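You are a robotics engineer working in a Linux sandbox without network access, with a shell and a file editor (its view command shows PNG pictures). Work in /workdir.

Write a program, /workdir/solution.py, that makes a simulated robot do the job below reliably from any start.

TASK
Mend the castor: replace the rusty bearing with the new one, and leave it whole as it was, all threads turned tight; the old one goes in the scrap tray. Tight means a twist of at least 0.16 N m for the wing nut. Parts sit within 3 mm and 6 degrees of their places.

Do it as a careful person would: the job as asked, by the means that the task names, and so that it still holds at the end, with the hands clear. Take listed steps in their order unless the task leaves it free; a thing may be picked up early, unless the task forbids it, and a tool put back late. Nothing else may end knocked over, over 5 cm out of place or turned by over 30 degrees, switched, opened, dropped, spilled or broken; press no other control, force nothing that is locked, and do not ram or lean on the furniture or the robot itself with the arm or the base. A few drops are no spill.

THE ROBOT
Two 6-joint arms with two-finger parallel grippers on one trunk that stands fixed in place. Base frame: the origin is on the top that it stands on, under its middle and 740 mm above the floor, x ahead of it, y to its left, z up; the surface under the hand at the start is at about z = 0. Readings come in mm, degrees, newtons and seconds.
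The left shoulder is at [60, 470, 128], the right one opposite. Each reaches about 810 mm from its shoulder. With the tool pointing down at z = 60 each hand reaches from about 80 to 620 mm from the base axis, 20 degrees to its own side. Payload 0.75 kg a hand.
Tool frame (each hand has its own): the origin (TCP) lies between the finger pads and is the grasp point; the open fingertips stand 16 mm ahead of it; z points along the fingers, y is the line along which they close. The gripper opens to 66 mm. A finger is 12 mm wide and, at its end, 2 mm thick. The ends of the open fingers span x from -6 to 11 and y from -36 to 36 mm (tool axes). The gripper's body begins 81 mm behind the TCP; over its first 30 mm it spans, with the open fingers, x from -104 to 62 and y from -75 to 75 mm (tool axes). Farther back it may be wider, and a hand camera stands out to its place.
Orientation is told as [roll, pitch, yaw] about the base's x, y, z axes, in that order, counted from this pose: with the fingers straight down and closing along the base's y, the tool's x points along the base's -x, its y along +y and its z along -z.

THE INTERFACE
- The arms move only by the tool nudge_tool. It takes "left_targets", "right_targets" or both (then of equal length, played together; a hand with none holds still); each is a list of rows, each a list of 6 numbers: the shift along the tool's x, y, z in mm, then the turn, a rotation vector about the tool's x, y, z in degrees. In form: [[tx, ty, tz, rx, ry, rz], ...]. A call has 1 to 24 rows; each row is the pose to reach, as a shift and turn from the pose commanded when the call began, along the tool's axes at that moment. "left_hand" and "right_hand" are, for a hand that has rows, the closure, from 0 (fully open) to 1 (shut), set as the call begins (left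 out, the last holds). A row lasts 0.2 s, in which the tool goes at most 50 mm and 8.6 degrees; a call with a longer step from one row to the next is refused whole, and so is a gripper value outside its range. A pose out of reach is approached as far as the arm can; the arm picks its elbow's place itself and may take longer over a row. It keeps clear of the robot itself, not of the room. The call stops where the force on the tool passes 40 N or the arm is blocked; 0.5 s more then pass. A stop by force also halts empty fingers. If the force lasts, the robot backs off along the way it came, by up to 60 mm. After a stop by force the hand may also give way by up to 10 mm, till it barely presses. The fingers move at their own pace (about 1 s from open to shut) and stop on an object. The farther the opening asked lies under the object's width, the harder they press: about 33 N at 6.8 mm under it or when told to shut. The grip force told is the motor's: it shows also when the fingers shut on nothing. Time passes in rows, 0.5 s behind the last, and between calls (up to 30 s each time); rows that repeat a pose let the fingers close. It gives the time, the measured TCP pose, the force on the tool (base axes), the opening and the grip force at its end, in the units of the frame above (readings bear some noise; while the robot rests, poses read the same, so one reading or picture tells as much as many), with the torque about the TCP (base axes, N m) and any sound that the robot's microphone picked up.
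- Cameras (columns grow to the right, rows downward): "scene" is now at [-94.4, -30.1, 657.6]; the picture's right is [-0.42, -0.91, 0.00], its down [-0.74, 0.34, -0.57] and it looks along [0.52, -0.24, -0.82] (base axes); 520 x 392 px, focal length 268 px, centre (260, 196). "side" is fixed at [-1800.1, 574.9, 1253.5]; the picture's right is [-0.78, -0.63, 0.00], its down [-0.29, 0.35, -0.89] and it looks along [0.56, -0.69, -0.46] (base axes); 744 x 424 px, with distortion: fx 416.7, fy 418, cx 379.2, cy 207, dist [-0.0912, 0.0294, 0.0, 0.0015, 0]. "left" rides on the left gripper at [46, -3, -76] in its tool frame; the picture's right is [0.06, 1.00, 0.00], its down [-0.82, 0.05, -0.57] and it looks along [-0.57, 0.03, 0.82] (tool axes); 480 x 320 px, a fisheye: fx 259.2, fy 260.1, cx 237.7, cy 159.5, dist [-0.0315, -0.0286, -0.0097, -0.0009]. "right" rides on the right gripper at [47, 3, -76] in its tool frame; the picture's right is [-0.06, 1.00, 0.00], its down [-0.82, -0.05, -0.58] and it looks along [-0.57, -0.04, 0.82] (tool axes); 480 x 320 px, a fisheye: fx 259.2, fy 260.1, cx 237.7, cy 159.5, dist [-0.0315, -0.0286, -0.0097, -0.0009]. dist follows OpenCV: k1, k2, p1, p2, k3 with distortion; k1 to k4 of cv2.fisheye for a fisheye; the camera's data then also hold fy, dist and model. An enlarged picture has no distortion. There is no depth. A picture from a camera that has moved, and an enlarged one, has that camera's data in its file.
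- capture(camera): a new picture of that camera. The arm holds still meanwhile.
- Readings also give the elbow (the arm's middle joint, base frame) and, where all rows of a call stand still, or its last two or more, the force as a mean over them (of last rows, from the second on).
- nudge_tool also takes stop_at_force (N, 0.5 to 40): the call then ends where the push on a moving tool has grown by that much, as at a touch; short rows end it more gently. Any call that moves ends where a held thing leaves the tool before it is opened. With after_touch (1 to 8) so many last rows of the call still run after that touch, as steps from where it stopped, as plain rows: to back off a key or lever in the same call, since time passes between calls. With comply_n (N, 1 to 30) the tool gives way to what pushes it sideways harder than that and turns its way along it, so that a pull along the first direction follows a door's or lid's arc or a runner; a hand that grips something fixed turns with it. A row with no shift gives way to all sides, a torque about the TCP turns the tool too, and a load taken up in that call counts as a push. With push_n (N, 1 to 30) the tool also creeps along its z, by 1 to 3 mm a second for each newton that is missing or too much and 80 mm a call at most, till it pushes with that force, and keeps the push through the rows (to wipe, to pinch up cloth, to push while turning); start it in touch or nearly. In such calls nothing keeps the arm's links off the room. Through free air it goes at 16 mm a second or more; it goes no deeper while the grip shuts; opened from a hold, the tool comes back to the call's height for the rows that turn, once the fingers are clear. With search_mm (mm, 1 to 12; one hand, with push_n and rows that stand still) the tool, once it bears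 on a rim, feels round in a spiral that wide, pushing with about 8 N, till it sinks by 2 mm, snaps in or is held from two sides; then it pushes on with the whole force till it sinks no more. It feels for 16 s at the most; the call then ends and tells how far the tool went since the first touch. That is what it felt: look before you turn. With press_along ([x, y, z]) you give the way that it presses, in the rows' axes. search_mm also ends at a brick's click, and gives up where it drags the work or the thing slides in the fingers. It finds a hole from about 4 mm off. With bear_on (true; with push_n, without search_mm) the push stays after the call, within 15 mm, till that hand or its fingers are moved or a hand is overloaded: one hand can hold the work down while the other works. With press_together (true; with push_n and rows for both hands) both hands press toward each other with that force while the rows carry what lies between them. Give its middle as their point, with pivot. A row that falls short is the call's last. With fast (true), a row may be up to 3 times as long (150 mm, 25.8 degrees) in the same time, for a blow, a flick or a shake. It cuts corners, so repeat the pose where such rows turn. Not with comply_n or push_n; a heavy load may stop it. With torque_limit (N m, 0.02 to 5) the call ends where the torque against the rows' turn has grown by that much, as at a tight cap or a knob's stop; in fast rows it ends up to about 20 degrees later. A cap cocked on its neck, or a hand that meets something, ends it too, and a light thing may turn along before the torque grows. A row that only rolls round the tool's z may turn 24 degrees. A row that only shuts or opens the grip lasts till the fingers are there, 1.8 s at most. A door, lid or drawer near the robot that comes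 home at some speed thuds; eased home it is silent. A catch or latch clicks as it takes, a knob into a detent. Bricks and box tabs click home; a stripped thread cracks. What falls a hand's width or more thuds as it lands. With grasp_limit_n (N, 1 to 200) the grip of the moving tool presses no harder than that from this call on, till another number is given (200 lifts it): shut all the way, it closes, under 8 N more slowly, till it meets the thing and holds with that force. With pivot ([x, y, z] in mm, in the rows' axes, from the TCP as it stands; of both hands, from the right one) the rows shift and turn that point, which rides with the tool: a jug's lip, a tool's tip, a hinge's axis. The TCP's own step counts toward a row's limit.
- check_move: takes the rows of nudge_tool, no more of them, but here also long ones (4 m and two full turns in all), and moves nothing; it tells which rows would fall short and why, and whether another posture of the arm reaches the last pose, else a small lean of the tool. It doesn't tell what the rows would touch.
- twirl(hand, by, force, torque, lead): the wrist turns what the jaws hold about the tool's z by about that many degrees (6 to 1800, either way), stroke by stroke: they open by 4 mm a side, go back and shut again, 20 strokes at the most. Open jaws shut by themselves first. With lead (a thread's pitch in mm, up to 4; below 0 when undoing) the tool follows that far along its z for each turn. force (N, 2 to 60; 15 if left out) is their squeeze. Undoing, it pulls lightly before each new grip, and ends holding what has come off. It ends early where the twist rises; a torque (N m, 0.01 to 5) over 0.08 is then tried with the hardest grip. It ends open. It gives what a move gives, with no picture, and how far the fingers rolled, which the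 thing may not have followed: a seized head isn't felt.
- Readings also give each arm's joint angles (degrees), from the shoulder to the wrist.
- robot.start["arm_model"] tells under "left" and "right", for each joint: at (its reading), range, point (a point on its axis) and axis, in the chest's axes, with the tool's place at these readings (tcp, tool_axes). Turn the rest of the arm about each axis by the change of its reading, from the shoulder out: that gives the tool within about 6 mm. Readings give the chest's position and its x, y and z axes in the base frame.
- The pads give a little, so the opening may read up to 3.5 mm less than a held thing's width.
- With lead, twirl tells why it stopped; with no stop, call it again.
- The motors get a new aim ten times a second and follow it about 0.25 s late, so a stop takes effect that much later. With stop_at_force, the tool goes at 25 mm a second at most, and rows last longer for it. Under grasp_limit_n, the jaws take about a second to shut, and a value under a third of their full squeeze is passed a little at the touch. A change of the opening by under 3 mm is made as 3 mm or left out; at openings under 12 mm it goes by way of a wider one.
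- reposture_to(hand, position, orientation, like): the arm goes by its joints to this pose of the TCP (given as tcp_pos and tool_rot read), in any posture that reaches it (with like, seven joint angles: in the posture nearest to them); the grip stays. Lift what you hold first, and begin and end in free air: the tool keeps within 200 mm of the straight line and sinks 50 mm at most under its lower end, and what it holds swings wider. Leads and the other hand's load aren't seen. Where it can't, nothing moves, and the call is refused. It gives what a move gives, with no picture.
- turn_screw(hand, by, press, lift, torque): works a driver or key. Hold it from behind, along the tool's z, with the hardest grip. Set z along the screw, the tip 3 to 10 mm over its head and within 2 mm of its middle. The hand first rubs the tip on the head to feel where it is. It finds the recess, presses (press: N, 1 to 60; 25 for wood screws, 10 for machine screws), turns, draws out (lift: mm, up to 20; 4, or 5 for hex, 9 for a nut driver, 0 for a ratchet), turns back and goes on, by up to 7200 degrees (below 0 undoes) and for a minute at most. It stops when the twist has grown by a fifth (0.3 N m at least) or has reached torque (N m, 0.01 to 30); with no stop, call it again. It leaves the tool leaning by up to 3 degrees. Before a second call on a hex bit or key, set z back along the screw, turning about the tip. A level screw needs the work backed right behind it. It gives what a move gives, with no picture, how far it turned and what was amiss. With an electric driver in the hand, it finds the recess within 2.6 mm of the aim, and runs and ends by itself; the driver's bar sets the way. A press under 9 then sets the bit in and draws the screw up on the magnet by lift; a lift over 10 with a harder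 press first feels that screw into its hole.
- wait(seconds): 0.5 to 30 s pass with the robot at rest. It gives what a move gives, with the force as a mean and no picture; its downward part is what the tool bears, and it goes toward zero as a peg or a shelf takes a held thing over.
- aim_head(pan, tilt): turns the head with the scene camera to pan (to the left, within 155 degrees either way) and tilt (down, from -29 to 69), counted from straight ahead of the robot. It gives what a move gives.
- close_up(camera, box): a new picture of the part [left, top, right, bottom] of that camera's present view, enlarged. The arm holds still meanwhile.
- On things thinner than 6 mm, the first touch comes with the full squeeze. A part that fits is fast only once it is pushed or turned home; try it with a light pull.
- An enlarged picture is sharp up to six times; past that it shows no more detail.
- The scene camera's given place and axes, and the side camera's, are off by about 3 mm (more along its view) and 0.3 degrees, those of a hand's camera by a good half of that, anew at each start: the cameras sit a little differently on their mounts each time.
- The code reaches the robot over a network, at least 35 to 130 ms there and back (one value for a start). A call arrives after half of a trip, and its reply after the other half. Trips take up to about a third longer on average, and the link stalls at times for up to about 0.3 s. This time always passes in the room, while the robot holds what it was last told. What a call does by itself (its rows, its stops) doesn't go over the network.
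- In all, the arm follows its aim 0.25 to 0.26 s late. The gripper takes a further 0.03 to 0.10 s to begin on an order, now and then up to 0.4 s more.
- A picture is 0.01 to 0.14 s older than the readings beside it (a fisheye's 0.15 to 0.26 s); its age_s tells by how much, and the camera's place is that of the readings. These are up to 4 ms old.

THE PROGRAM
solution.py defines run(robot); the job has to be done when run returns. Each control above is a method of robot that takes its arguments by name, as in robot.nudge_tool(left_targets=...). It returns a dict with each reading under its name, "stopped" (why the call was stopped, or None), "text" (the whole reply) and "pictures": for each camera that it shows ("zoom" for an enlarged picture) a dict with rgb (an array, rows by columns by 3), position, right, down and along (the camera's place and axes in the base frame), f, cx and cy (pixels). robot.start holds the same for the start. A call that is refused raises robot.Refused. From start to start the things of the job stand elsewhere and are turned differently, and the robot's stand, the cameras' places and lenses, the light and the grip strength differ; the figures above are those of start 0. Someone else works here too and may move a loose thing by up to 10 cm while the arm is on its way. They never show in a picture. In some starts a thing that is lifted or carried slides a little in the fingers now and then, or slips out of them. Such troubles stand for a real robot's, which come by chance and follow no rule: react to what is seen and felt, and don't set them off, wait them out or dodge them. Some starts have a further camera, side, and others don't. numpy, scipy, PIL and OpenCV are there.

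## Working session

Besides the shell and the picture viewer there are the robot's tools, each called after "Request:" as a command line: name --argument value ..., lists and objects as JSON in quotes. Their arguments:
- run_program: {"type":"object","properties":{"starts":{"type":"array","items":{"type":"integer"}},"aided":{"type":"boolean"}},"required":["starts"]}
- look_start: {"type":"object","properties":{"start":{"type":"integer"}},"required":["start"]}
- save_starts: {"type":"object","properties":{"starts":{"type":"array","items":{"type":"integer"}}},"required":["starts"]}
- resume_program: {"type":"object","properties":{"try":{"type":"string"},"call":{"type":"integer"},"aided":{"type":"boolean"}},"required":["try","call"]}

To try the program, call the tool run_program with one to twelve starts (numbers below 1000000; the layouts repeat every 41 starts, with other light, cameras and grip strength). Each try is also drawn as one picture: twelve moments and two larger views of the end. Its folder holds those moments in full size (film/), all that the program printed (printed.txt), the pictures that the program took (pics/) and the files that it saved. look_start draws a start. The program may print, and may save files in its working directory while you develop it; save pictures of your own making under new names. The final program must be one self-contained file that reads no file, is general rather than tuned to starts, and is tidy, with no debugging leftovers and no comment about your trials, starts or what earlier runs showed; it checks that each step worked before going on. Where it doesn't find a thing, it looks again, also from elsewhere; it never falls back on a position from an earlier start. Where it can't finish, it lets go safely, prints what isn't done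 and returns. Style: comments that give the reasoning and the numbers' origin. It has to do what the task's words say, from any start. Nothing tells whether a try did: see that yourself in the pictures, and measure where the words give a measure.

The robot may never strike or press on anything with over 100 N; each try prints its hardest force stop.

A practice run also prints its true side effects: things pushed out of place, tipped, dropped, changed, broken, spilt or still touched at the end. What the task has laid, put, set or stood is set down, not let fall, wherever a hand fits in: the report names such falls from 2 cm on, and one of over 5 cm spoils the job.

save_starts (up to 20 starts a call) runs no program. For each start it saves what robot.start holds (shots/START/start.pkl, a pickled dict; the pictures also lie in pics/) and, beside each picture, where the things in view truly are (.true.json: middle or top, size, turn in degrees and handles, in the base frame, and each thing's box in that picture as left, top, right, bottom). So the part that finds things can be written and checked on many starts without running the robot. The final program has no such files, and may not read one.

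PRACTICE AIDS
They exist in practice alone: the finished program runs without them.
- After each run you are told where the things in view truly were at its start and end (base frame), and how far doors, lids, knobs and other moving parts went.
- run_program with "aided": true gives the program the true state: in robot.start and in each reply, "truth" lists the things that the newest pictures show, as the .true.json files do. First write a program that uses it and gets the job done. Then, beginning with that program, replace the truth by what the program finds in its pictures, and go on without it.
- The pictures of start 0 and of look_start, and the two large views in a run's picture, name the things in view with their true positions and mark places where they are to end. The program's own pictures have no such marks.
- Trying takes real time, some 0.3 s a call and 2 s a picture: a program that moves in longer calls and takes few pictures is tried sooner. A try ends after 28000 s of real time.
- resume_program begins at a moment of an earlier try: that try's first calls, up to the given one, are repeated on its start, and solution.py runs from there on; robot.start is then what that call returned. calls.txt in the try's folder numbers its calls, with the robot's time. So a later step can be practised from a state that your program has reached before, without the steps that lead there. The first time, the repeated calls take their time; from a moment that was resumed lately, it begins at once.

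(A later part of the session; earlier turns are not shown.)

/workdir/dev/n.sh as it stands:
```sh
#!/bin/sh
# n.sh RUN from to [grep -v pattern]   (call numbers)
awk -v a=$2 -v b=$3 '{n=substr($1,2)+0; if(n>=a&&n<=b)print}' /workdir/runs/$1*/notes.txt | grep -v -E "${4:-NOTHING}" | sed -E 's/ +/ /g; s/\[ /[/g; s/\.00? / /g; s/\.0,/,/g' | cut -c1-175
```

```bash
cd /workdir; n=$(grep "in the way" runs/047_start31/notes.txt | head -1 | sed 's/\[\([0-9]*\).*/\1/'); dev/n.sh 047_start31 $((n-22)) $((n+1)) 'colour|identify|trim' | cut -c1-160; echo; dev/n.sh 047_start11 56 66 'colour|identify|trim' | cut -c1-160;  dev/n.sh 047_start11 128 149 'colour|identify|trim' | cut -c1-160 | head -30
```

```text
[283] l line<reach 5 tip [353.5 68. 119.6] F [0. -1. 4.] Tz 0.01 gap 66 j7 76 
[287] l take<grip_on_stem 1 tip [354.7 68.7 118.4] F [-5. 9. 0.] Tz 0.04 gap 48.50 j7 76 
[288] l line<draw_off 4 tip [354.3 70. 121.1] F [-1. 8. -22.] Tz -0.01 gap 48.50 j7 75 
[289] l press<force_along 14 tip [354.2 70.4 122.4] F [0. 4. -20.] Tz -0.02 gap 48.80 j7 74 14
[290] l press<force_along 14 tip [354.8 71. 132.7] F [2. 3. -24.] Tz 0.03 gap 48.50 j7 73 20
[291] l press<force_along 14 tip [354.9 71.5 139.7] F [3. -0. -27.] Tz 0.04 gap 48.50 j7 72 20
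[292] l press<force_along 14 tip [354.9 72.4 170.5] F [6. -5. -26.] Tz -0.01 gap 48.50 j7 68 26
[293] l press<force_along 10 tip [354.7 73.5 232.9] F [3. -4. -3.] Tz 0.12 gap 48.50 j7 66 26
[294] == STEP rusty bearing held -> in the scrap tray t 462 cpu 18
[295] l swing<travel 8 tip [262.4 67.7 246.9] F [3. -12. 2.] Tz -0.06 gap 48.50 j7 76 
[296] l swing<travel 22 tip [202.4 -37.1 63.3] F [-1. -2. 3.] Tz 0.13 gap 48.50 j7 5 
[297] l swing<travel 3 tip [200.2 -38.6 60.4] F [-1. -1. 3.] Tz 0.09 gap 48.50 j7 4 
[298] fit 53 check_load<check_ground rusty bearing q 0.87 moved [-0.6 -0.5 -0.2 0.9 1.1 0. ] p [198.2 -31.2 69.7] tilt 1.4 TRUE [209, -26, 71.0] 65 -165 2
[299] l line<reach 6 tip [204.1 -38.6 11.6] F [2. 0. 3.] Tz -0.07 gap 48.50 j7 8 
[300] l press<set_down 8 tip [204.6 -40.8 8.4] F [0. 1. 5.] Tz -0.15 gap 48.80 j7 8 3
[301] l press<set_down 8 tip [204.5 -40.8 8.4] F [1. 2. 5.] Tz -0.11 gap 48.80 j7 8 3
[302] l press<set_down 8 tip [204.5 -40.8 8.4] F [0. 2. 6.] Tz -0.12 gap 48.80 j7 8 3
[302] !! MISHAP something is in the way under the rusty bearing set_down<advance<persist<mend
[303] l line<withdraw 6 tip [204.9 -37.5 49.5] F [1. -1. -7.] Tz 0.07 gap 48.50 j7 5 
[303] == STEP rusty bearing held -> in the scrap tray t 481 cpu 18

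[56] l roll<stroke 8 tip [350.2 20.1 192.6] F [-4. 6. -7.] Tz 0.13 gap 66 j7 -87 
[57] fit 12 sight<gauge Turned q 0.86 moved [-0.5 0.7 0.7 -0.1 -0.1 0. ] p [347.2 17.6 0.7] tilt 0.1
[57] shift l [-0.8 -3.2 -0.8] [0.5 -0.3 -0. ]
[57] fit 12 gauge<stroke wing nut q 0.74 moved [0.1 -0.2 -0.1 -0. -0. 2. ] p [347.2 17.1 196.1] tilt 0 yaw -149 TRUE [350, 20, 209.0] 197 -150 0
[57] fit 12 gauge<stroke wing nut q 0.74 moved [0.1 -0.2 -0.1 -0. -0. 27. ] p [347.2 17.1 196.1] tilt 0 yaw -149 TRUE [350, 20, 209.0] 197 -150 0
[57] fit 12 gauge<stroke wing nut q 0.47 moved [0.1 -0.1 -0. 0. -0. 3.1] p [347.2 17.1 196.2] tilt 0 yaw 162 TRUE [350, 20, 209.0] 197 -150 0
[58] l roll<grip_nut 1 tip [351.5 17.9 192.1] F [8. -12. 4.] Tz 0.07 gap 66 j7 -92 
[59] l line<reach 4 tip [352.5 19.4 199.7] F [6. -9. 2.] Tz 0.01 gap 66 j7 -92 
[61] l take<grip_nut 1 tip [349.8 17.3 210.5] F [11. -18. 10.] Tz -0.07 gap 21.80 j7 -92 
[62] STOP stopped in row 7 (left hand): the held thing left the tool; the commanded pose is now the measured one
[62] !! MISHAP the wing nut has left the fingers roll<turn_nut<stroke<unscrew
[62] l roll<turn_nut 8 tip [345. 19.5 215.1] F [-10. 14. -8.] Tz 0.09 gap 0 j7 56 
[63] l open<withdraw 1 tip [345.5 18.3 211.9] F [2. -3. 1.] Tz -0.01 gap 66 j7 56 
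[64] l roll<withdraw 3 tip [347.7 21.8 209.3] F [7. -11. 6.] Tz 0.04 gap 66 j7 -0 
[65] l line<withdraw 5 tip [347.2 18.1 245.9] F [9. -13. 5.] Tz 0.07 gap 66 j7 -1 
[65] == STEP wing nut stem -> aside t 99 cpu 7
[66] fit 13 sight<gauge Turned q 0.89 moved [-1.5 -2.3 -0.2 -0.4 0.9 -0. ] p [343.3 13.7 -0.2] tilt 1.0
[66] shift l [-0.9 -1.6 -0.6] [0.9 -1.2 0. ]
[66] fit 13 gauge<approach_nut wing nut q 0.43 moved [0.1 0. 0.6 0. -0. -3. ] p [347.4 17.1 196.8] tilt 0 yaw -152 TRUE [350, 20, 209.0] 197 -36 0
[66] fit 13 gauge<approach_nut wing nut q 0.43 moved [0.1 0. 0.6 0. -0. -3. ] p [347.4 17.1 196.8] tilt 0 yaw -152 TRUE [350, 20, 209.0] 197 -36 0
[66] fit 13 gauge<approach_nut wing nut q 0.48 moved [0.1 0. 0.7 0. 0. -4.7] p [347.4 17.1 196.9] tilt 0 yaw -124 TRUE [350, 20, 209.0] 197 -36 0
[66] fit 13 gauge<approach_nut wing nut q 0.45 moved [0.1 0. 0.7 -0. 0. -13.7] p [347.3 17.1 196.9] tilt 0 yaw -103 TRUE [350, 20, 209.0] 197 -36 0
[66] fit 13 gauge<approach_nut wing nut q 0.75 moved [0.1 -0. 0.4 -0. 0. 26.1] p [347.3 17.1 196.6] tilt 0 yaw -33 TRUE [350, 20, 209.0] 197 -36 0
[66] fit 13 gauge<approach_nut wing nut q 0.75 moved [0.1 0. 0.6 -0. 0. -3.9] p [347.3 17.1 196.7] tilt 0 yaw -33 TRUE [350, 20, 209.0] 197 -36 0
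[66] fit 13 gauge<approach_nut wing nut q 0.49 moved [0.1 0.1 0.7 0. -0. -0.3] p [347.4 17.1 196.9] tilt 0 yaw 1 TRUE [350, 20, 209.0] 197 -36 0
[66] fit 13 gauge<approach_nut wing nut q 0.42 moved [0.1 -0.3 2. -0. -0. 1.1] p [347.6 16.8 195.3] tilt 0 yaw -148 TRUE [350, 20, 209.0] 197 -36 0
[66] fit 13 gauge<approach_nut wing nut q 0.45 moved [0.1 -0.3 1.9 -0. -0. -3.8] p [347.5 16.8 195.2] tilt 0 yaw -123 TRUE [350, 20, 209.0] 197 -36 0
[66] fit 13 gauge<approach_nut wing nut q 0.45 moved [0.1 -0.3 2.1 -0. 0. -12.6] p [347.5 16.8 195.4] tilt 0 yaw -101 TRUE [350, 20, 209.0] 197 -36 0
[66] fit 13 gauge<approach_nut wing nut q 0.73 moved [0.1 -0.3 2.1 -0. 0. 26.2] p [347.5 16.7 195.4] tilt 0 yaw -33 TRUE [350, 20, 209.0] 197 -36 0
[66] fit 13 gauge<approach_nut wing nut q 0.72 moved [0.1 -0.3 2.1 -0. 0. -3.7] p [347.5 16.7 195.4] tilt 0 yaw -33 TRUE [350, 20, 209.0] 197 -36 0
[66] fit 13 gauge<approach_nut wing nut q 0.45 moved [0.1 -0.3 2. -0. -0. 1.6] p [347.6 16.8 195.3] tilt 0 yaw 3 TRUE [350, 20, 209.0] 197 -36 0
[66] fit 13 gauge<approach_nut wing nut q 0.42 moved [-0. 0.1 -0.3 0. 0. -1.7] p [347.4 17.2 197. ] tilt 0 yaw -151 TRUE [350, 20, 209.0] 197 -36 0
[66] fit 13 gauge<approach_nut wing nut q 0.46 moved [-0.1 0.1 -0.3 -0. 0. -2. ] p [347.3 17.1 197. ] tilt 0 yaw -121 TRUE [350, 20, 209.0] 197 -36 0
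[66] fit 13 gauge<approach_nut wing nut q 0.43 moved [-0.1 0.1 -0.3 0. 0. -13.4] p [347.4 17.1 197. ] tilt 0 yaw -102 TRUE [350, 20, 209.0] 197 -36 0
[66] fit 13 gauge<approach_nut wing nut q 0.51 moved [0.1 0.1 -0.2 0. 0. 2.7] p [347.5 17.2 197.1] tilt 0 yaw -56 TRUE [350, 20, 209.0] 197 -36 0
[66] fit 13 gauge<approach_nut wing nut q 0.76 moved [-0. 0.1 -0.4 -0. 0. -4. ] p [347.4 17.1 196.9] tilt 0 yaw -33 TRUE [350, 20, 209.0] 197 -36 0
[66] fit 13 gauge<approach_nut wing nut q 0.46 moved [0. 0.1 -0.2 0. -0. -0.3] p [347.4 17.2 197.1] tilt 0 yaw 1 TRUE [350, 20, 209.0] 197 -36 0
[66] fit 13 gauge<approach_nut wing nut q 0.44 moved [-0.2 0.4 -3.2 0. 0. -1.3] p [347.2 17.5 198.1] tilt 0 yaw -150 TRUE [350, 20, 209.0] 197 -36 0
[66] fit 13 gauge<approach_nut wing nut q 0.47 moved [-0.3 0.4 -3.3 0. 0. -4.2] p [347.1 17.5 198. ] tilt 0 yaw -123 TRUE [350, 20, 209.0] 197 -36 0
[66] fit 13 gauge<approach_nut wing nut q 0.43 moved [-0.2 0.4 -3.3 0. 0. 4.6] p [347.2 17.4 198. ] tilt 0 yaw -84 TRUE [350, 20, 209.0] 197 -36 0
[66] fit 13 gauge<approach_nut wing nut q 0.53 moved [-0.1 0.5 -3. 0. 0. 2.6] p [347.3 17.6 198.3] tilt 0 yaw -56 TRUE [350, 20, 209.0] 197 -36 0
[66] fit 13 gauge<approach_nut wing nut q 0.76 moved [-0.2 0.5 -3.2 -0. 0. -4.2] p [347.2 17.5 198.1] tilt 0 yaw -33 TRUE [350, 20, 209.0] 197 -36 0
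[66] fit 13 gauge<approach_nut wing nut q 0.48 moved [-0.1 0.5 -3.2 0. -0. -0.7] p [347.3 17.5 198.1] tilt 0 yaw 0 TRUE [350, 20, 209.0] 197 -36 0
[66] fit 13 gauge<approach_nut wing nut q 0.14 moved [-0.1 0.1 -1.1 -0. -0. -14.5] p [347.3 17.1 204.2] tilt 0 yaw -163 TRUE [350, 20, 209.0] 197 -36 0
[66] fit 13 gauge<approach_nut wing nut q 0.12 moved [-0.1 0.1 -1.1 -0. -0. -0. ] p [347.4 17.2 204.2] tilt 0 yaw -119 TRUE [350, 20, 209.0] 197 -36 0
[66] fit 13 gauge<approach_nut wing nut q 0.16 moved [0. -0.1 0.7 0. 0. -7.1] p [347.4 16.9 206. ] tilt 0 yaw -96 TRUE [350, 20, 209.0] 197 -36 0
[66] fit 13 gauge<approach_nut wing nut q 0.19 moved [-0.2 -0. -0.4 -0. 0. 4. ] p [347.2 17. 204.9] tilt 0 yaw -55 TRUE [350, 20, 209.0] 197 -36 0
[66] fit 13 gauge<approach_nut wing nut q 0.22 moved [-0.1 -0. 0.1 -0. 0. 4.4] p [347.4 17. 205.4] tilt 0 yaw -24 TRUE [350, 20, 209.0] 197 -36 0
[66] fit 13 gauge<approach_nut wing nut q 0.17 moved [-0.1 0.1 -1.1 -0. 0. -7.8] p [347.3 17.1 204.2] tilt 0 yaw -7 TRUE [350, 20, 209.0] 197 -36 0
[128] l roll<turn_nut 8 tip [343.5 14.1 208. ] F [-10. 13. -8.] Tz -0.16 gap 22.60 j7 87 
[129] l open<stroke 1 tip [343.2 14.8 208.1] F [2. -4. 2.] Tz -0.08 gap 66 j7 88 
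[130] l roll<stroke 8 tip [349.9 19.9 208.4] F [1. -2. 0.] Tz 0.08 gap 66 j7 -87 
[131] fit 22 sight<gauge Turned q 0.82 moved [0.2 0.7 -0.2 0.1 -0.1 -0. ] p [347.8 17.9 -0.2] tilt 0.1
[131] shift l [-1.2 -3.2 0. ] [0.7 -0.1 -0. ]
[131] fit 22 gauge<stroke wing nut q 0.77 moved [0. -0.1 -0.1 -0. -0. -0.4] p [347.6 17.1 203.1] tilt 0 yaw 29 TRUE [350, 20, 216.0] 204 -152 0
[131] fit 22 gauge<stroke wing nut q 0.78 moved [0. -0.1 -0.1 -0. -0. 24.6] p [347.6 17.1 203.1] tilt 0 yaw 29 TRUE [350, 20, 216.0] 204 -152 0
[131] fit 22 gauge<stroke wing nut q 0.49 moved [-0. 0. -0.1 -0. 0. 5.8] p [347.6 17.2 203.1] tilt 0 yaw -15 TRUE [350, 20, 216.0] 204 -152 0
[132] l roll<grip_nut 1 tip [350.3 18. 204.9] F [11. -16. 7.] Tz 0.06 gap 66 j7 -94 
[135] l take<grip_nut 1 tip [351. 17.6 210.4] F [10. -16. 10.] Tz 0.01 gap 22.60 j7 -94 
[136] l roll<turn_nut 9 tip [344.1 14.5 212.5] F [-0. -1. -1.] Tz -0.10 gap 22.10 j7 87 
[137] l open<stroke 1 tip [343.7 14.8 207.4] F [-2. 2. -4.] Tz -0.09 gap 65.70 j7 87 
[138] l roll<stroke 8 tip [350.2 18.7 211.4] F [7. -10. 6.] Tz 0.14 gap 65.70 j7 -88 
[139] fit 23 sight<gauge Turned q 0.88 moved [-0.6 -0.1 -0. -0.1 0.2 -0. ] p [346.2 16.7 -0. ] tilt 0.2
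[139] shift l [-0.8 -3.2 0. ] [0.7 -0.3 0. ]
[139] fit 23 gauge<stroke wing nut q 0.77 moved [-0.2 0.3 -0.7 -0. -0. 4.8] p [347.4 17.4 203.4] tilt 0 yaw -146 TRUE [350, 20, 216.0] 204 32 0
[139] fit 23 gauge<stroke wing nut q 0.77 moved [-0.2 0.3 -0.7 -0. -0. 29.8] p [347.4 17.4 203.4] tilt 0 yaw -146 TRUE [350, 20, 216.0] 204 32 0
[139] fit 23 gauge<stroke wing nut q 0.51 moved [-0.2 0.4 -0.7 -0. 0. 2.7] p [347.4 17.4 203.4] tilt 0 yaw 162 TRUE [350, 20, 216.0] 204 32 0
[140] l roll<grip_nut 1 tip [350.9 18.5 211.1] F [7. -14. 6.] Tz 0.11 gap 65.70 j7 -89 
[141] l take<grip_nut 1 tip [351.1 18.2 210.3] F [1. -2. 0.] Tz 0.05 gap 22.30 j7 -89 
[142] l roll<turn_nut 8 tip [343.5 14.7 213.2] F [-0. 0. -2.] Tz -0.07 gap 22.20 j7 87 
[143] l open<stroke 1 tip [343.9 14.2 207.6] F [4. -6. 1.] Tz -0.14 gap 65.50 j7 87 
[144] l roll<stroke 8 tip [350.3 18.8 206.7] F [4. -6. 1.] Tz 0.06 gap 65.50 j7 -88 
[145] fit 24 sight<gauge Turned q 0.82 moved [0.1 0.3 0.1 0.1 -0. -0. ] p [347.6 17.6 0.1] tilt 0.1
[145] shift l [-0.8 -3.4 -0. ] [0.7 -0.2 0. ]
[145] fit 24 gauge<stroke wing nut q 0.78 moved [0.1 -0.2 -1. -0. -0. 1.2] p [347.6 17.2 203.8] tilt 0 yaw 31 TRUE [350, 20, 216.0] 204 -150 0
[145] fit 24 gauge<stroke wing nut q 0.78 moved [0.1 -0.2 -1. -0. -0. 26.2] p [347.6 17.2 203.8] tilt 0 yaw 30 TRUE [350, 20, 216.0] 204 -150 0
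[145] fit 24 gauge<stroke wing nut q 0.49 moved [0.1 -0.1 -1. -0. -0. -2.1] p [347.5 17.3 203.8] tilt 0 yaw -23 TRUE [350, 20, 216.0] 204 -150 0
[146] l roll<grip_nut 1 tip [349.8 19.6 211.3] F [-6. 10. -7.] Tz 0.09 gap 65.50 j7 -92 
[147] l take<grip_nut 1 tip [351.1 17.6 209.7] F [9. -15. 7.] Tz -0.03 gap 22.30 j7 -93 
```

```bash
cd /workdir; wc -l src/*.py; cat src/c_arm.py
```

```text
  369 src/a_core.py
  110 src/b_parts.py
  298 src/c_arm.py
  145 src/d_room.py
  251 src/e_find.py
  564 src/f_job.py
 1737 total
# ---------------------------------------------------------------------------------------------
# The arms
# ---------------------------------------------------------------------------------------------

class Link:
    """Calls the robot and remembers the newest value of every reading."""

    def __init__(self, robot):
        self.robot, self.state, self.mat_hues = robot, dict(robot.start), {}

    def __call__(self, control, **arguments):
        try:
            reply = getattr(self.robot, control)(**arguments)
        except self.robot.Refused as refusal:
            raise Mishap(f"{control} was refused: {refusal}") from None
        self.state.update(reply)
        return reply

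    def picture(self, camera, box=None):
        if box is None:
            picture = self("capture", camera=camera)["pictures"][camera]
        else:
            picture = self("close_up", camera=camera, box=[float(b) for b in box])["pictures"]["zoom"]
        return View(picture, camera, self.mat_hues.get(camera, np.zeros(2)))

    def learn_hue(self, view, points):
        """Most of these points are on the mat: that gives its hue as this camera sees it."""
        view.mat_hue = view.mat_hue + np.median(view.colour(points[view.shows(points)]), 0)[:2]
        self.mat_hues[view.camera] = view.mat_hue


class Chain:
    """An arm's kinematics, from the model that the robot gives of itself."""
    JOINTS = [0, 1, 3, 4, 5, 6]  # the third of the seven readings belongs to no joint

    def __init__(self, model, chest, chest_axes):
        frame = np.array(chest_axes, float).T
        self.rest = np.array(model["at"], float)[self.JOINTS]
        self.range = np.array(model["range"], float)[self.JOINTS]
        self.points = np.array(model["point"], float)[self.JOINTS] @ frame.T + chest
        self.axes = unit(np.array(model["axis"], float)[self.JOINTS] @ frame.T)
        self.p = frame @ model["tcp"] + chest
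        u, _, vt = np.linalg.svd(frame @ np.array(model["tool_axes"]).T)
        self.R = u @ vt
        self.shoulder, elbow, wrist = self.points[[1, 2, 4]]
        self.length, self.hand = norm(elbow - self.shoulder) + norm(wrist - elbow), norm(self.p - wrist)

    def links(self, q):
        """The TCP's place and axes, and a point on each joint with its axis."""
        R, t, points, axes = LEVEL, np.zeros(3), [], []
        turns = Rotation.from_rotvec(self.axes * (q - self.rest)[:, None], degrees=True).as_matrix()
        for turn, point, axis in zip(turns, self.points, self.axes):
            points.append(R @ point + t)
            axes.append(R @ axis)
            R, t = R @ turn, t + R @ (point - turn @ point)
        return R @ self.p + t, R @ self.R, np.array(points), np.array(axes)

    def forward(self, q):
        """The TCP's place and axes, and their change per degree of each joint."""
        p, R, points, axes = self.links(q)
        return p, R, np.vstack([np.radians(np.cross(axes, p - points)).T, axes.T])

    def inverse(self, p, R, q=None):
        if q is None:
            q = self.rest.copy()
            q[0] += self.axes[0, 2] * wrap(bearing_of(p - self.hand * R[:, 2] - self.shoulder))
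            q[5] += rotvec(R @ self.forward(q)[1].T) @ self.forward(q)[2][3:, 5]
        for _ in range(30):
            at, axes, J = self.forward(q)
            step = np.linalg.solve(J.T @ J + 1e-4 * np.eye(6), J.T @ np.r_[p - at, rotvec(R @ axes.T)])
            q = q + step * min(1, 15 / max(abs(step).max(), 1e-9))
            if abs(step).max() < 0.01:
                break
        return q

    def slack(self, p, R):
        """How much farther the wrist could be from the shoulder, in mm."""
        return self.length - norm(p - self.hand * R[:, 2] - self.shoulder)


class Arm:
    """Moves one arm. Its poses are true ones: the readings, corrected by what its camera saw."""
    PLAY = np.array([0.25, 0.58, 0.30, 0.2, 0.08, 0.2])  # degrees that friction keeps each joint behind
    NEAR = (115, 0, 365, 250)  # the part of the hand's picture that holds the fingertips and the work

    def __init__(self, link, side):
        self.link, self.side, state = link, side, link.state
        self.chain = Chain(state["arm_model"][side], np.array(state["chest position"]), state["chest axes"])
        self.lag = np.zeros(6)
        self.shift, self.skew = np.zeros(3), LEVEL  # from the pose as read to the true one
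        self.errors = []  # poses, each with the shift and skew that were seen there
        self.mount = None  # from the camera's given place to its true one, in the tool frame
        self.part, self.grasp = None, None  # what is held, and its pose in the tool frame

    def reading(self, name):
        return np.array(self.link.state[f"{self.side}_{name}"], float)

    def read_pose(self):
        turn = Rotation.from_euler("xyz", self.reading("tool_rot"), degrees=True)
        return self.reading("tcp_pos"), turn.as_matrix() @ DOWN

    def pose(self):
        p, R = self.read_pose()
        return p + self.shift, self.skew @ R

    def tip(self):
        p, R = self.pose()
        return p + R @ TIP

    def gap(self):
        return float(self.reading("finger_gap"))

    def load(self):
        """The pose of the part that is held."""
        p, R = self.pose()
        return p + R @ self.grasp[0], R @ self.grasp[1]

    def set_load(self, place, axes):
        p, R = self.pose()
        self.grasp = R.T @ (place - p), R.T @ axes

    def pose_for_load(self, place, heading):
        """The tool's pose that has the held part upright with its foot at this place."""
        R = tool_axes(heading, 0)
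        R = righting(R @ self.grasp[1][:, 2]) @ R
        return place - R @ self.grasp[0], R

    def joints(self):
        """The joint angles, which are read to 0.1 degree, refined by the finer reading of the pose."""
        q = self.reading("joint angles")[Chain.JOINTS]
        (p, R), (at, axes, J) = self.read_pose(), self.chain.forward(q)
        sure = 1 / np.repeat([0.15, 0.06], 3)
        A, miss = J * sure[:, None], sure * np.r_[p - at, rotvec(R @ axes.T)]
        return q + np.clip(np.linalg.solve(A.T @ A + np.eye(6) / 0.04 ** 2, A.T @ miss), -0.1, 0.1)

    def slack(self, p, R):
        return self.chain.slack(p - self.shift, self.skew.T @ R)

    def joints_for(self, p, R, slack=10):
        """The joint angles for a pose, or None if it isn't within easy reach."""
        if self.slack(p, R) < slack:
            return None
        q = self.chain.inverse(p - self.shift, self.skew.T @ R)
        within = ((q > self.chain.range[:, 0] + 3) & (q < self.chain.range[:, 1] - 3)).all()
        # Rolled farther than this, the gripper's bracket would come against the forearm.
        return q if within and abs(q[5]) < 112 and norm(self.chain.forward(q)[0] + self.shift - p) < 1 else None

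    def heading(self, p):
        """The way that the arm points when it reaches for p."""
        return bearing_of(p - self.chain.shoulder)

    def nudge(self, rows, gap=None, **options):
        if gap is not None:
            options[f"{self.side}_hand"] = float(np.clip(1 - gap / OPEN, 0, 1))
        stopped = self.link("nudge_tool", **{f"{self.side}_targets": rows}, **options)["stopped"]
        if self.part and (self.gap() < self.part.width - 9 or "left the tool" in (stopped or "")):
            name, self.part, self.lag = self.part.name, None, np.zeros(6)
            raise Mishap(f"the {name} has left the fingers")
        if stopped:
            self.lag = np.zeros(6)
            if "torque_limit" not in options:
                raise Mishap(stopped)
        return stopped

    def drive(self, path, rest=0, **options):
        """Play a list of joint angles, one a row, each led by the play of its joints."""
        path, rows = [self.joints()] + list(path), []
        p0, R0, _ = self.chain.forward(path[0] + self.lag)
        for i in range(1, len(path)):
            trend = path[min(i + 2, len(path) - 1)] - path[max(min(i - 1, len(path) - 4), 0)]
            self.lag += (np.sign(trend) * self.PLAY - self.lag) * np.clip((abs(trend) - 0.03) / 0.05, 0, 1)
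            p, R, _ = self.chain.forward(path[i] + self.lag)
            rows.append(np.r_[R0.T @ (p - p0), rotvec(R0.T @ R)].tolist())
        self.nudge(rows + rows[-1:] * rest, **options)
        self.lag = np.clip(path[-1] + self.lag - self.joints(), -self.PLAY, self.PLAY)

    @staticmethod
    def easing(distance, angle, speed):
        """Row by row, the share of a move that starts and ends softly (250 mm/s^2, 30 degrees/s)."""
        seconds = max(1.5 * distance / speed, 1.5 * angle / 30, np.sqrt(6 * distance / 250))
        count = max(int(np.ceil(seconds / 0.2)), 1)
        t = np.arange(1, count + 1) / count
        return t * t * (3 - 2 * t)

    def play(self, path, rest=0, **options):
        """Like drive, in as many calls as it takes."""
        for start in range(0, len(path), 22):
            self.drive(path[start:start + 22], rest * (start + 22 >= len(path)), **options)

    def swing(self, goal, **options):
        """Go to these joint angles, each joint at a steady share of its way."""
        q = self.joints()
        poses = [self.chain.forward(q + (goal - q) * t) for t in np.linspace(0, 1, 7)]
        distance = 6 * max(norm(a[0] - b[0]) for a, b in zip(poses, poses[1:]))
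        angle = 6 * max(norm(rotvec(a[1].T @ b[1])) for a, b in zip(poses, poses[1:]))
        self.play([q + (goal - q) * t for t in self.easing(distance, angle, 190)], **options)

    def line(self, p, R=None, speed=80, **options):
        """Go in a straight line."""
        (p0, R0), path = self.pose(), [self.joints()]
        at, axes, _ = self.chain.forward(path[0])
        turn = rotvec((R0 if R is None else R) @ R0.T)
        for t in self.easing(norm(p - p0), norm(turn), speed):
            step = at + (p - p0) * t, rot(*turn * t) @ axes
            if self.chain.slack(*step) < min(1, self.chain.slack(at, axes)):
                raise Mishap("a straight move would lead out of reach")
            path.append(self.chain.inverse(*step, path[-1]))
        self.play(path[1:], **options)

    def trim(self, p, R, **options):
        """Make up a small miss, if possible without the shoulder's joints, which move in jerks."""
        q, (p0, R0) = self.joints(), self.pose()
        J, miss = self.chain.forward(q)[2], np.r_[p - p0, rotvec(R @ R0.T)]
        sure = 1 / np.array([0.3, 0.3, 0.5, 0.8, 0.8, 0.8])  # mm and degrees that matter alike
        choices = []
        for free, price in (([2, 3, 4, 5], 0), ([0, 2, 3, 4, 5], 1), ([1, 2, 3, 4, 5], 5), (range(6), 6)):
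            A, step = J[:, free] * sure[:, None], np.zeros(6)
            step[list(free)] = np.linalg.solve(A.T @ A + np.eye(len(free)), A.T @ (sure * miss))
            choices.append((norm(sure * (J @ step - miss)) ** 2 + price, step))
        step = min(choices, key=lambda choice: choice[0])[1]
        self.drive([q + step * t for t in (0.3, 0.7, 1)], **options)

    def reach(self, p, R, within=1.0, tries=4, **options):
        """Go to a pose and make up for what the soft joints fall short."""
        for _ in range(tries):
            p0, R0 = self.pose()
            angle = norm(rotvec(R @ R0.T))
            if norm(p - p0) < within and angle < 2:
                break
            (self.trim if norm(p - p0) < 10 and angle < 3 else self.line)(p, R, **options)

    def roll(self, angle, rise=0.0, pace=22.5, **options):
        """Turn about the tool's z, clockwise from above, by `pace` degrees a row."""
        count = max(int(np.ceil(abs(angle) / pace)), 1)
        return self.nudge([[0, 0, -rise * i / count, 0, 0, angle * i / count] for i in range(1, count + 1)],
                          **options)

    def press(self, force, rows=8, way=-UP):
        """Creep along `way` till the hand presses with this force, or back till it does no more."""
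        self.nudge([[0.0] * 6] * rows, push_n=force, press_along=(way @ self.read_pose()[1]).tolist())

    def open(self, gap=OPEN):
        self.part = None
        self.nudge([[0.0] * 6], gap)

    def take(self, part, place, axes):
        """Shut the fingers on a part in that pose; their gap tells whether they have got it."""
        self.nudge([[0.0] * 6], 0, grasp_limit_n=part.squeeze)
        # The pads give by up to 3.5 mm, and rubber a little more.
        if not -4.5 < self.gap() - part.width < 2.5:
            raise Mishap(f"the fingers are {self.gap():.0f} mm apart on the {part.name}")
        self.part = part
        self.set_load(place, axes)

    def look(self, box=NEAR):
        """A picture from the hand, with the camera's true place and the fingers marked as in the way."""
        view = self.link.picture(self.side, box)
        p, R = self.read_pose()
        view.p = p + self.shift + self.skew @ (view.p - p + R @ self.mount)
        view.R = self.skew @ view.R
        view.block(Shape([Fingers(self.gap())]), *self.pose())
        if self.part:
            self.check_load(view)
        return view

    def check_load(self, view):
        """See how the held part really sits, since it may slide and tip in the fingers."""
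        part = self.part
        fit = find_pose(view, part.shape, *self.load(), 2, part.turn(3, 3), (part.hold + 3) * UP)
        if fit.quality > Fit.FAIR:
            self.set_load(fit.p, fit.R)
        view.load_seen = fit.quality > Fit.FAIR
        view.block(part.shape, *self.load())

    def calibrate(self):
        """Find how the camera really sits on the hand, from where it sees the fingertips."""
        view, (p, R) = self.link.picture(self.side, self.NEAR), self.read_pose()
        fit = Fit(view, Fingers(self.gap()), p, R, 2.5, 0)
        if fit.quality > 0.8:
            self.mount = R.T @ (p - fit.p)
            # The upper third of the picture lies between the fingertips and the foot of the arm.
            pixels = np.array(list(itertools.product(*np.linspace((9, 9), view.size * [0.98, 0.35], 30).T)))
            self.link.learn_hue(view, view.p + 300 * view.ray(pixels))

    def correct(self, view, fit, place):
        """What was fitted is known to stand upright at `place`: blame the difference on the readings."""
        (p, R), back = self.pose(), righting(fit.R[:, 2])
        self.shift, self.skew = self.shift + place + back @ (p - fit.p) - p, back @ self.skew
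        view.put_right(fit, place)
        self.errors = [error for error in self.errors if norm(error[0] - p) > 25] + [(p, R, self.shift, self.skew)]

    def recall(self, p, R):
        """Expect the readings to err at this pose as they did at the most similar one."""
        if self.errors:
            self.shift, self.skew = min(self.errors, key=lambda error: norm(error[0] - p)
                                        + norm(rotvec(error[1].T @ R)))[2:]
```

```bash
cd /workdir; sed -n 1,330p src/f_job.py
```

```text
# ---------------------------------------------------------------------------------------------
# The job
# ---------------------------------------------------------------------------------------------

class Job(Scout):
    ASIDE, SCRAP, CASTOR = "aside", "in the scrap tray", "on the castor"
    HOVER = 60  # the height from which the hand looks at what lies on the table
    TIGHT = 0.32  # N m: twice what is asked, since the wrist's friction blurs the reading by half of that

    def __init__(self, robot):
        super().__init__(robot)
        self.tight = True  # the nut
        self.steps = ([(part, self.ASIDE) for part in KEPT[::-1]] + [(OLD, self.SCRAP)]
                      + [(part, self.CASTOR) for part in [NEW] + KEPT])

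    # ----- On the table -----

    def stance(self, arm, part, place, headings, leans, least=1.0):
        """The most natural attitude, and opening, in which the hand has room to come down on a place."""
        room, natural = self.room, arm.heading(place)
        columns, options = room.columns(without=part), []
        for heading, lean in itertools.product(headings, leans):
            options.append((abs(wrap(heading - natural)) / 25 + abs(lean - leans[0]) / 7, heading, lean))
        best = np.inf, None
        for cost, heading, lean in sorted(options):
            R = tool_axes(heading, lean)
            p = place + max(part.hold, 2.5) * UP - R @ part.pinch
            if cost > best[0] or arm.slack(p + self.HOVER * UP, R) < 15:
                continue
            for gap, price in ((OPEN, 0), (min(part.width + 7, OPEN), 1)):
                spare = min(room.clearance(p + rise * UP, R, gap, columns) for rise in (0, 20, 40, self.HOVER))
                total = cost + price + max(12 - spare, 0) ** 2 / 15
                if spare > least and total < best[0]:
                    q = arm.joints_for(p, R)
                    if q is not None and room.arm_clearance(arm, q, gap, columns) > least - 20 * bool(arm.part):
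                        best = total, (R, gap)
        return best[1]

    def headings_round(self, arm, place):
        return arm.heading(place) + np.arange(-105, 106, 7.5)

    def least_lean(self, height=THREAD_END + NUT.hold):
        """As upright as the fitter's reach allows, with its fingertips at this height on the stem."""
        arm, place = self.fitter, self.room.castor + (height + TIP[2]) * UP
        return next((lean for lean in np.arange(0, 12, 0.5)
                     if arm.slack(place, tool_axes(arm.heading(place), lean)) > 9), 12)

    def grasp_for(self, arm, part):
        place, axes = self.room.lying[part]
        if part.winged:
            wings = bearing_of(axes[:, 0])
            return self.stance(arm, part, place, (wings, wings + 180), self.least_lean() + np.array([0, 8, 16, 24]))
        return self.stance(arm, part, place, self.headings_round(arm, place), (self.LEAN, 22, 29, 36))

    def pick_up(self, part, arms):
        """With the first of these arms that can."""
        room = self.room
        arm, grasp = next(((arm, grasp) for arm in arms if (grasp := self.grasp_for(arm, part))), (None, None))
        if not arm:
            raise Mishap(f"no hand can get at the {part.name}")
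        (R, gap), place = grasp, room.lying[part][0]
        p = place + max(part.hold, 2.5) * UP - R @ part.pinch
        self.use(arm)
        self.travel(arm, p + self.HOVER * UP, R)
        self.spot_lying(arm, part)
        over = p + (part.height - part.hold + 8) * UP
        arm.reach(over, R, 2, 2, rest=1)
        view = arm.look()
        fit = find_pose(view, part.shape, *room.lying[part], 2, part.turn(1, 4), part.middle)
        if fit.quality < Fit.FAIR:
            del room.lying[part]
            raise Mishap(f"the {part.name} isn't under the hand")
        arm.correct(view, fit, place)
        axes = righting(fit.R[:, 2]) @ fit.R
        if part.winged:
            R = rot(z=wrap(bearing_of(axes[:, 0]) - bearing_of(R[:, 0]), 180)) @ R
        if gap < OPEN:
            arm.open(gap)
        arm.reach(over, R, 1.2, 3)
        arm.reach(p, R, 1.0, 3)
        arm.take(part, place, axes)
        del room.lying[part]
        arm.line(arm.pose()[0] + self.HOVER * UP)

    def spot_lying(self, arm, part, own=False):
        """Find a part below the hand, and correct the arm by it. If the hand has only just put it
        there (`own`), it is rather the part's place that isn't known exactly."""
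        room, view = self.room, arm.look()
        place, axes = room.lying.pop(part)
        fit = find_pose(view, part.shape, place, axes, 4, part.turn(2, 6), part.middle)
        if fit.quality < Fit.GOOD or not self.looks_like(view, part, fit):
            chart = Chart(view, place - 70, place + 70, place[2] + part.height / 2, cell=1.5)
            found = (self.identify(view, part, spot) for spot in chart.spots(part, ~chart.seen)[:2])
            fit = next(filter(None, found), None)
        if not fit or tilt_of(fit.R[:, 2]) > 12 or abs(fit.p[2] - place[2]) > 15:
            raise Mishap(f"the {part.name} isn't where it lay")
        # The readings are less than 20 mm off: any more, and it is the part that has moved.
        moved = norm((fit.p - place) * FLAT) > 20
        if own or moved:
            place = fit.p * FLAT + room.floor(fit.p) * UP
        arm.correct(view, fit, place)
        room.lying[part] = place, righting(fit.R[:, 2]) @ fit.R
        if moved and not own:
            raise Mishap(f"the {part.name} has been moved")

    def way_down(self, arm, place, least=1.0):
        """The heading in which the arm can set down what it holds at this place, or None."""
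        lean = tilt_of(-arm.grasp[1][:, 2])
        stance = self.stance(arm, arm.part, place, self.headings_round(arm, place)[8:-8], [lean], least)
        return bearing_of(stance[0][:, 1]) - 90 if stance else None

    def free_spot(self, arm, taker):
        """A place on the bare mat where the arm can put its part down and the taker can pick it up."""
        room, part = self.room, arm.part
        spots = np.array(list(itertools.product(range(80, 480, 15), range(-420, 421, 15), [0])), float)
        columns = room.columns() + room.grounds()
        spare = np.minimum(room.to_clutter(spots), np.min([column.distance(spots) for column in columns], 0))
        # Comfortably within reach, near the castor, and with room for open fingers all round.
        cost = (sum(np.maximum(abs(norm((spots - a.chain.shoulder) * FLAT, axis=1) - 400) - 60, 0) for a in (arm, taker))
                + 0.3 * norm(spots - room.castor, axis=1) + 6 * np.maximum(70 - spare, 0))
        if NEW in room.lying:
            cost += 2 * np.maximum(130 - norm(spots - room.lying[NEW][0], axis=1), 0)
        cost[spare < part.radius + 14] = np.inf
        for least, count in ((10, 60), (2, 300)):
            for spot in spots[np.argsort(cost)[:min(count, np.isfinite(cost).sum())]]:
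                if self.way_down(arm, spot, least) is not None and (taker is arm or self.stance(
                        taker, part, spot, self.headings_round(taker, spot)[8:-8], (self.LEAN, 22, 29), least)):
                    return spot
        raise Impasse(f"there is no free place for the {part.name}")

    def set_down(self, arm, place):
        room, part = self.room, arm.part
        heading = self.way_down(arm, place)
        self.use(arm)
        self.travel(arm, *arm.pose_for_load(place + (self.HOVER + 10) * UP, heading))
        self.check_ground(arm, place)
        # The fingertips may reach lower than the part. The last centimetre is felt for.
        p, R = arm.pose_for_load(place, heading)
        p = p + max(place[2] - (p + R @ TIP)[2], 0) * UP
        arm.reach(p + 11 * UP, R, 3, 2)
        for _ in range(3):
            arm.press(3)
            if arm.pose()[0][2] < p[2] + 7:
                break
        else:
            raise Mishap(f"something is in the way under the {part.name}")
        at, axes = arm.load()
        room.lying[part] = at * FLAT + place[2] * UP, righting(axes[:, 2]) @ axes
        arm.open(min(arm.gap() + 14, OPEN))
        arm.line(arm.pose()[0] + self.HOVER * UP, rest=2)
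        arm.open()
        self.spot_lying(arm, part, own=True)

    def check_ground(self, arm, place):
        """Someone may have moved the tray, or have put something on the free place."""
        room = self.room
        if room.in_tray(place):
            view = arm.look(None)
            fit = find_pose(view, Shape([TRAY]), *room.tray, 6, [2, 2, 3], 14 * UP)
            chart = Chart(view, fit.p - 35, fit.p + 35)
            # The floor's sheen makes it paler than the walls, but it stays far redder than the mat.
            on_floor = (chart.colour[chart.seen][:, 0] > 0.4).mean() > 0.9
            if fit.quality > Fit.FAIR and norm((fit.p - room.tray[0]) * FLAT) < 22 and on_floor:
                return arm.correct(view, fit, room.tray[0])
        else:
            chart = Chart(arm.look(), place - 50, place + 50)
            if not chart.patches(~chart.mat & (norm((chart.points - place) * FLAT, axis=2) < arm.part.radius + 10), 120):
                return None
        self.take_stock()
        raise Mishap("the place to set it down has changed")

    # ----- On the stem -----

    def gate_pose(self):
        arm, castor = self.fitter, self.room.castor
        R = tool_axes(arm.heading(castor), self.LEAN)
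        return castor + (self.GATE + 3) * UP - R @ TIP, R

    def go_over_stem(self, p, R):
        arm = self.fitter
        self.use(arm)
        if norm((arm.tip() - self.room.castor) * FLAT) > 15:
            self.travel(arm, p, R)
        arm.reach(p, R, 5, 2, rest=1)

    def sight(self, play=2.0, doubtful=None, view=None):
        """Correct the fitter's pose by a look at the castor, leaving out a part whose place is in doubt."""
        arm, room = self.fitter, self.room
        view = view or arm.look()
        blockers = list(view.blockers)
        for part in {doubtful, NUT} & room.stack.keys():
            view.block(part.shape, room.castor + room.stack[part], rot(z=room.wings))
        # A look down the stem tells least about the height, which the readings keep best.
        fit = find_pose(view, room.stem_shape(doubtful), room.castor, LEVEL, np.multiply(play, [1, 1, 0.4]),
                        np.multiply(play, [0.4, 0.4, 0]), 160 * UP)
        view.blockers = blockers
        if fit.quality < Fit.FAIR:
            raise Mishap("the castor doesn't look as it should")
        arm.correct(view, fit, room.castor)
        return view

    def fit_on_stem(self, view, part, places, spins=(0,)):
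        """The best fit of a part near any of these places, with the rest of the stack in the way."""
        room, blockers = self.room, list(view.blockers)
        view.block(room.stem_shape(without=part), room.castor, LEVEL)
        free = 0.4 if part.winged else 1.0  # the thread centres the nut; the rings have play
        fits = [Fit(view, part.shape, room.castor + at, rot(z=room.wings + spin), [free, free, 1.5],
                    part.turn(0.5 * free, 10), part.middle) for at in places for spin in spins]
        view.blockers = blockers
        return max(fits, key=lambda fit: fit.quality * (fit.p[2] > part.seat - 3))

    def gauge(self, part, play=2.0, spins=(0,)):
        """See just how a part sits on the stem; if it isn't as expected, look all along the stem."""
        room, view = self.room, self.sight(play, doubtful=part)
        expected = room.stack.pop(part)
        fit = self.fit_on_stem(view, part, [expected], spins)
        # The nut mirrors the mat all over, and never shows all its edges.
        if fit.quality < (0.58 if part.winged else Fit.GOOD):
            heights = np.arange(part.seat, STEM_TOP - 3, 4)
            fit = self.fit_on_stem(view, part, [expected, *np.outer(heights, UP)],
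                                   range(0, 180, 30) if part.winged else spins)
        if fit.quality < Fit.FAIR or not self.looks_like(view, part, fit):
            raise Mishap(f"the {part.name} isn't on the stem")
        at = room.stack[part] = fit.p - room.castor
        if part.winged:
            # How far the wings have turned tells the nut's height more finely than its outline does.
            turned = wrap(bearing_of(fit.R[:, 0]) - room.wings, 180)
            room.wings += turned
            reckoned = expected[2] + turned / 360 * PITCH
            if abs(at[2] - reckoned) < 2:
                at[2] = 0.75 * reckoned + 0.25 * at[2]
        elif at[2] < part.seat + 2:
            at[2] = part.seat
            self.sight(1.0, view=view)

    def seated(self, part):
        return part in self.room.stack and self.room.stack[part][2] < part.seat + 2

    def grip_on_stem(self, part):
        arm, room = self.fitter, self.room
        self.go_over_stem(*self.gate_pose())
        self.gauge(part, play=3.0)
        place, heading = room.castor + room.stack[part], arm.heading(room.castor)
        R = tool_axes(heading, self.LEAN)
        tip = place + part.hold * UP
        if part in (OLD, NEW):
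            # A bearing is a tight fit, and the fingers hold that only 14 mm or more behind their tips.
            # These find room between the fork's legs, and the lean takes the gripper's body past the stem.
            R = tool_axes(heading + wrap(bearing_of(room.axes[:, 1]) - heading, 180), 28)
            tip = place + part.middle + 17 * R[:, 2]
            self.move_on_stem(place[2] + part.height + 12 - arm.tip()[2], wrap(bearing_of(-R[:, 0]) - heading))
        over = tip * FLAT + (place[2] + part.height + 8) * UP
        arm.reach(over - R @ TIP, R, 2, 2, rest=1)
        self.sight()
        arm.reach(over - R @ TIP, R, 1.2, 3)
        arm.reach(tip - R @ TIP, R, 1.0, 4)
        arm.take(part, place, LEVEL)
        del room.stack[part]

    def move_on_stem(self, rise, turn):
        """Move the fingertips along the stem and round it, in short enough pieces that they keep to it."""
        arm = self.fitter
        pieces = int(abs(turn) / 25) + 1
        for _ in range(pieces):
            R = rot(z=turn / pieces) @ arm.pose()[1]
            arm.line(arm.tip() + rise / pieces * UP - R @ TIP, R, 60)

    def draw_off(self):
        """Lift the held part off the stem; one that sticks is pulled, but no harder than it needs."""
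        arm = self.fitter
        before = arm.load()[0][2]
        if before < STEM_TOP:
            # The arm gives about a millimetre to the newton, so this pulls with 16 N at the most.
            arm.line(arm.pose()[0] + 16 * UP, speed=40)
            if arm.load()[0][2] - before > 10 and arm.part not in (OLD, NEW):
                self.shed()
            elif not self.force_along(UP, 14, lambda: STEM_TOP + 1 - arm.load()[0][2]):
                arm.press(1, way=UP)
                raise Mishap(f"the {arm.part.name} won't come off")
        arm.reach(arm.pose()[0] + (self.GATE - 6 - arm.load()[0][2]) * UP, arm.pose()[1], 5, 1)

    def force_along(self, way, force, left, most=30):
        """Press that way with a force that grows whenever the hand sticks, till no distance is `left`."""
        for _ in range(24):
            before = left()
            if before < 0:
                return True
            # Through free air the hand creeps by 3 mm a row or more: don't overshoot by much.
            self.fitter.press(force, int(np.clip(before / 3, 6, 14)), way)
            if before - left() < min(8, before / 2):
                if force == most and before - left() < 1:
                    break
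                force = min(force + 6, most)
        return left() < 0

    def shed(self):
        """The ring that the held part lay on may cling to it. Rocking them on the stem parts the two."""
        arm, room = self.fitter, self.room
        for below in [part for part in room.stack if abs(part.seat + part.height - arm.part.seat) < 1]:
            for axis in (0, 1, 0, 1, None):
                view = arm.look()
                hanging = arm.load()[0] - room.castor - below.height * UP
                if self.fit_on_stem(view, below, [room.stack[below], hanging]).p[2] < hanging[2] - 4:
                    break
                if axis is None:
                    raise Mishap(f"the {below.name} clings to the {arm.part.name}")
                arm.nudge([[0, 0, 0, *angle * LEVEL[axis]] for angle in (3.5, 7, 7, 3.5, 0, -3.5, -7, -7, -3.5, 0, 0)],
                          pivot=TIP.tolist())

    def poise(self, place, heading):
        """Bring the held part's foot to a place over the stem, as closely as the camera can tell."""
        arm = self.fitter
        for _ in range(4):
            arm.reach(*arm.pose_for_load(place, heading), 0.6, 4, rest=1)
            seen = self.sight(1.5).load_seen
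            miss = arm.load()[0] - place
            if seen and norm(miss * FLAT) < 0.9 and abs(miss[2]) < 3:
                return
        if not seen or norm(miss * FLAT) > 2:
            raise Mishap(f"the {arm.part.name} can't be lined up")

    def thread_on(self, top, aim, heading):
        """Lead the held part's bore over something whose top is at this height and offset."""
        arm, place = self.fitter, self.room.castor + aim * FLAT
        for _ in range(3):
            self.poise(place + (top + 6) * UP, heading)
            # If it misses, this is how far the soft arm is bent: some 10 N.
            arm.line(*arm.pose_for_load(place + (top - 10) * UP, heading), speed=20)
            if arm.load()[0][2] > top - 5:
                self.sight()
```

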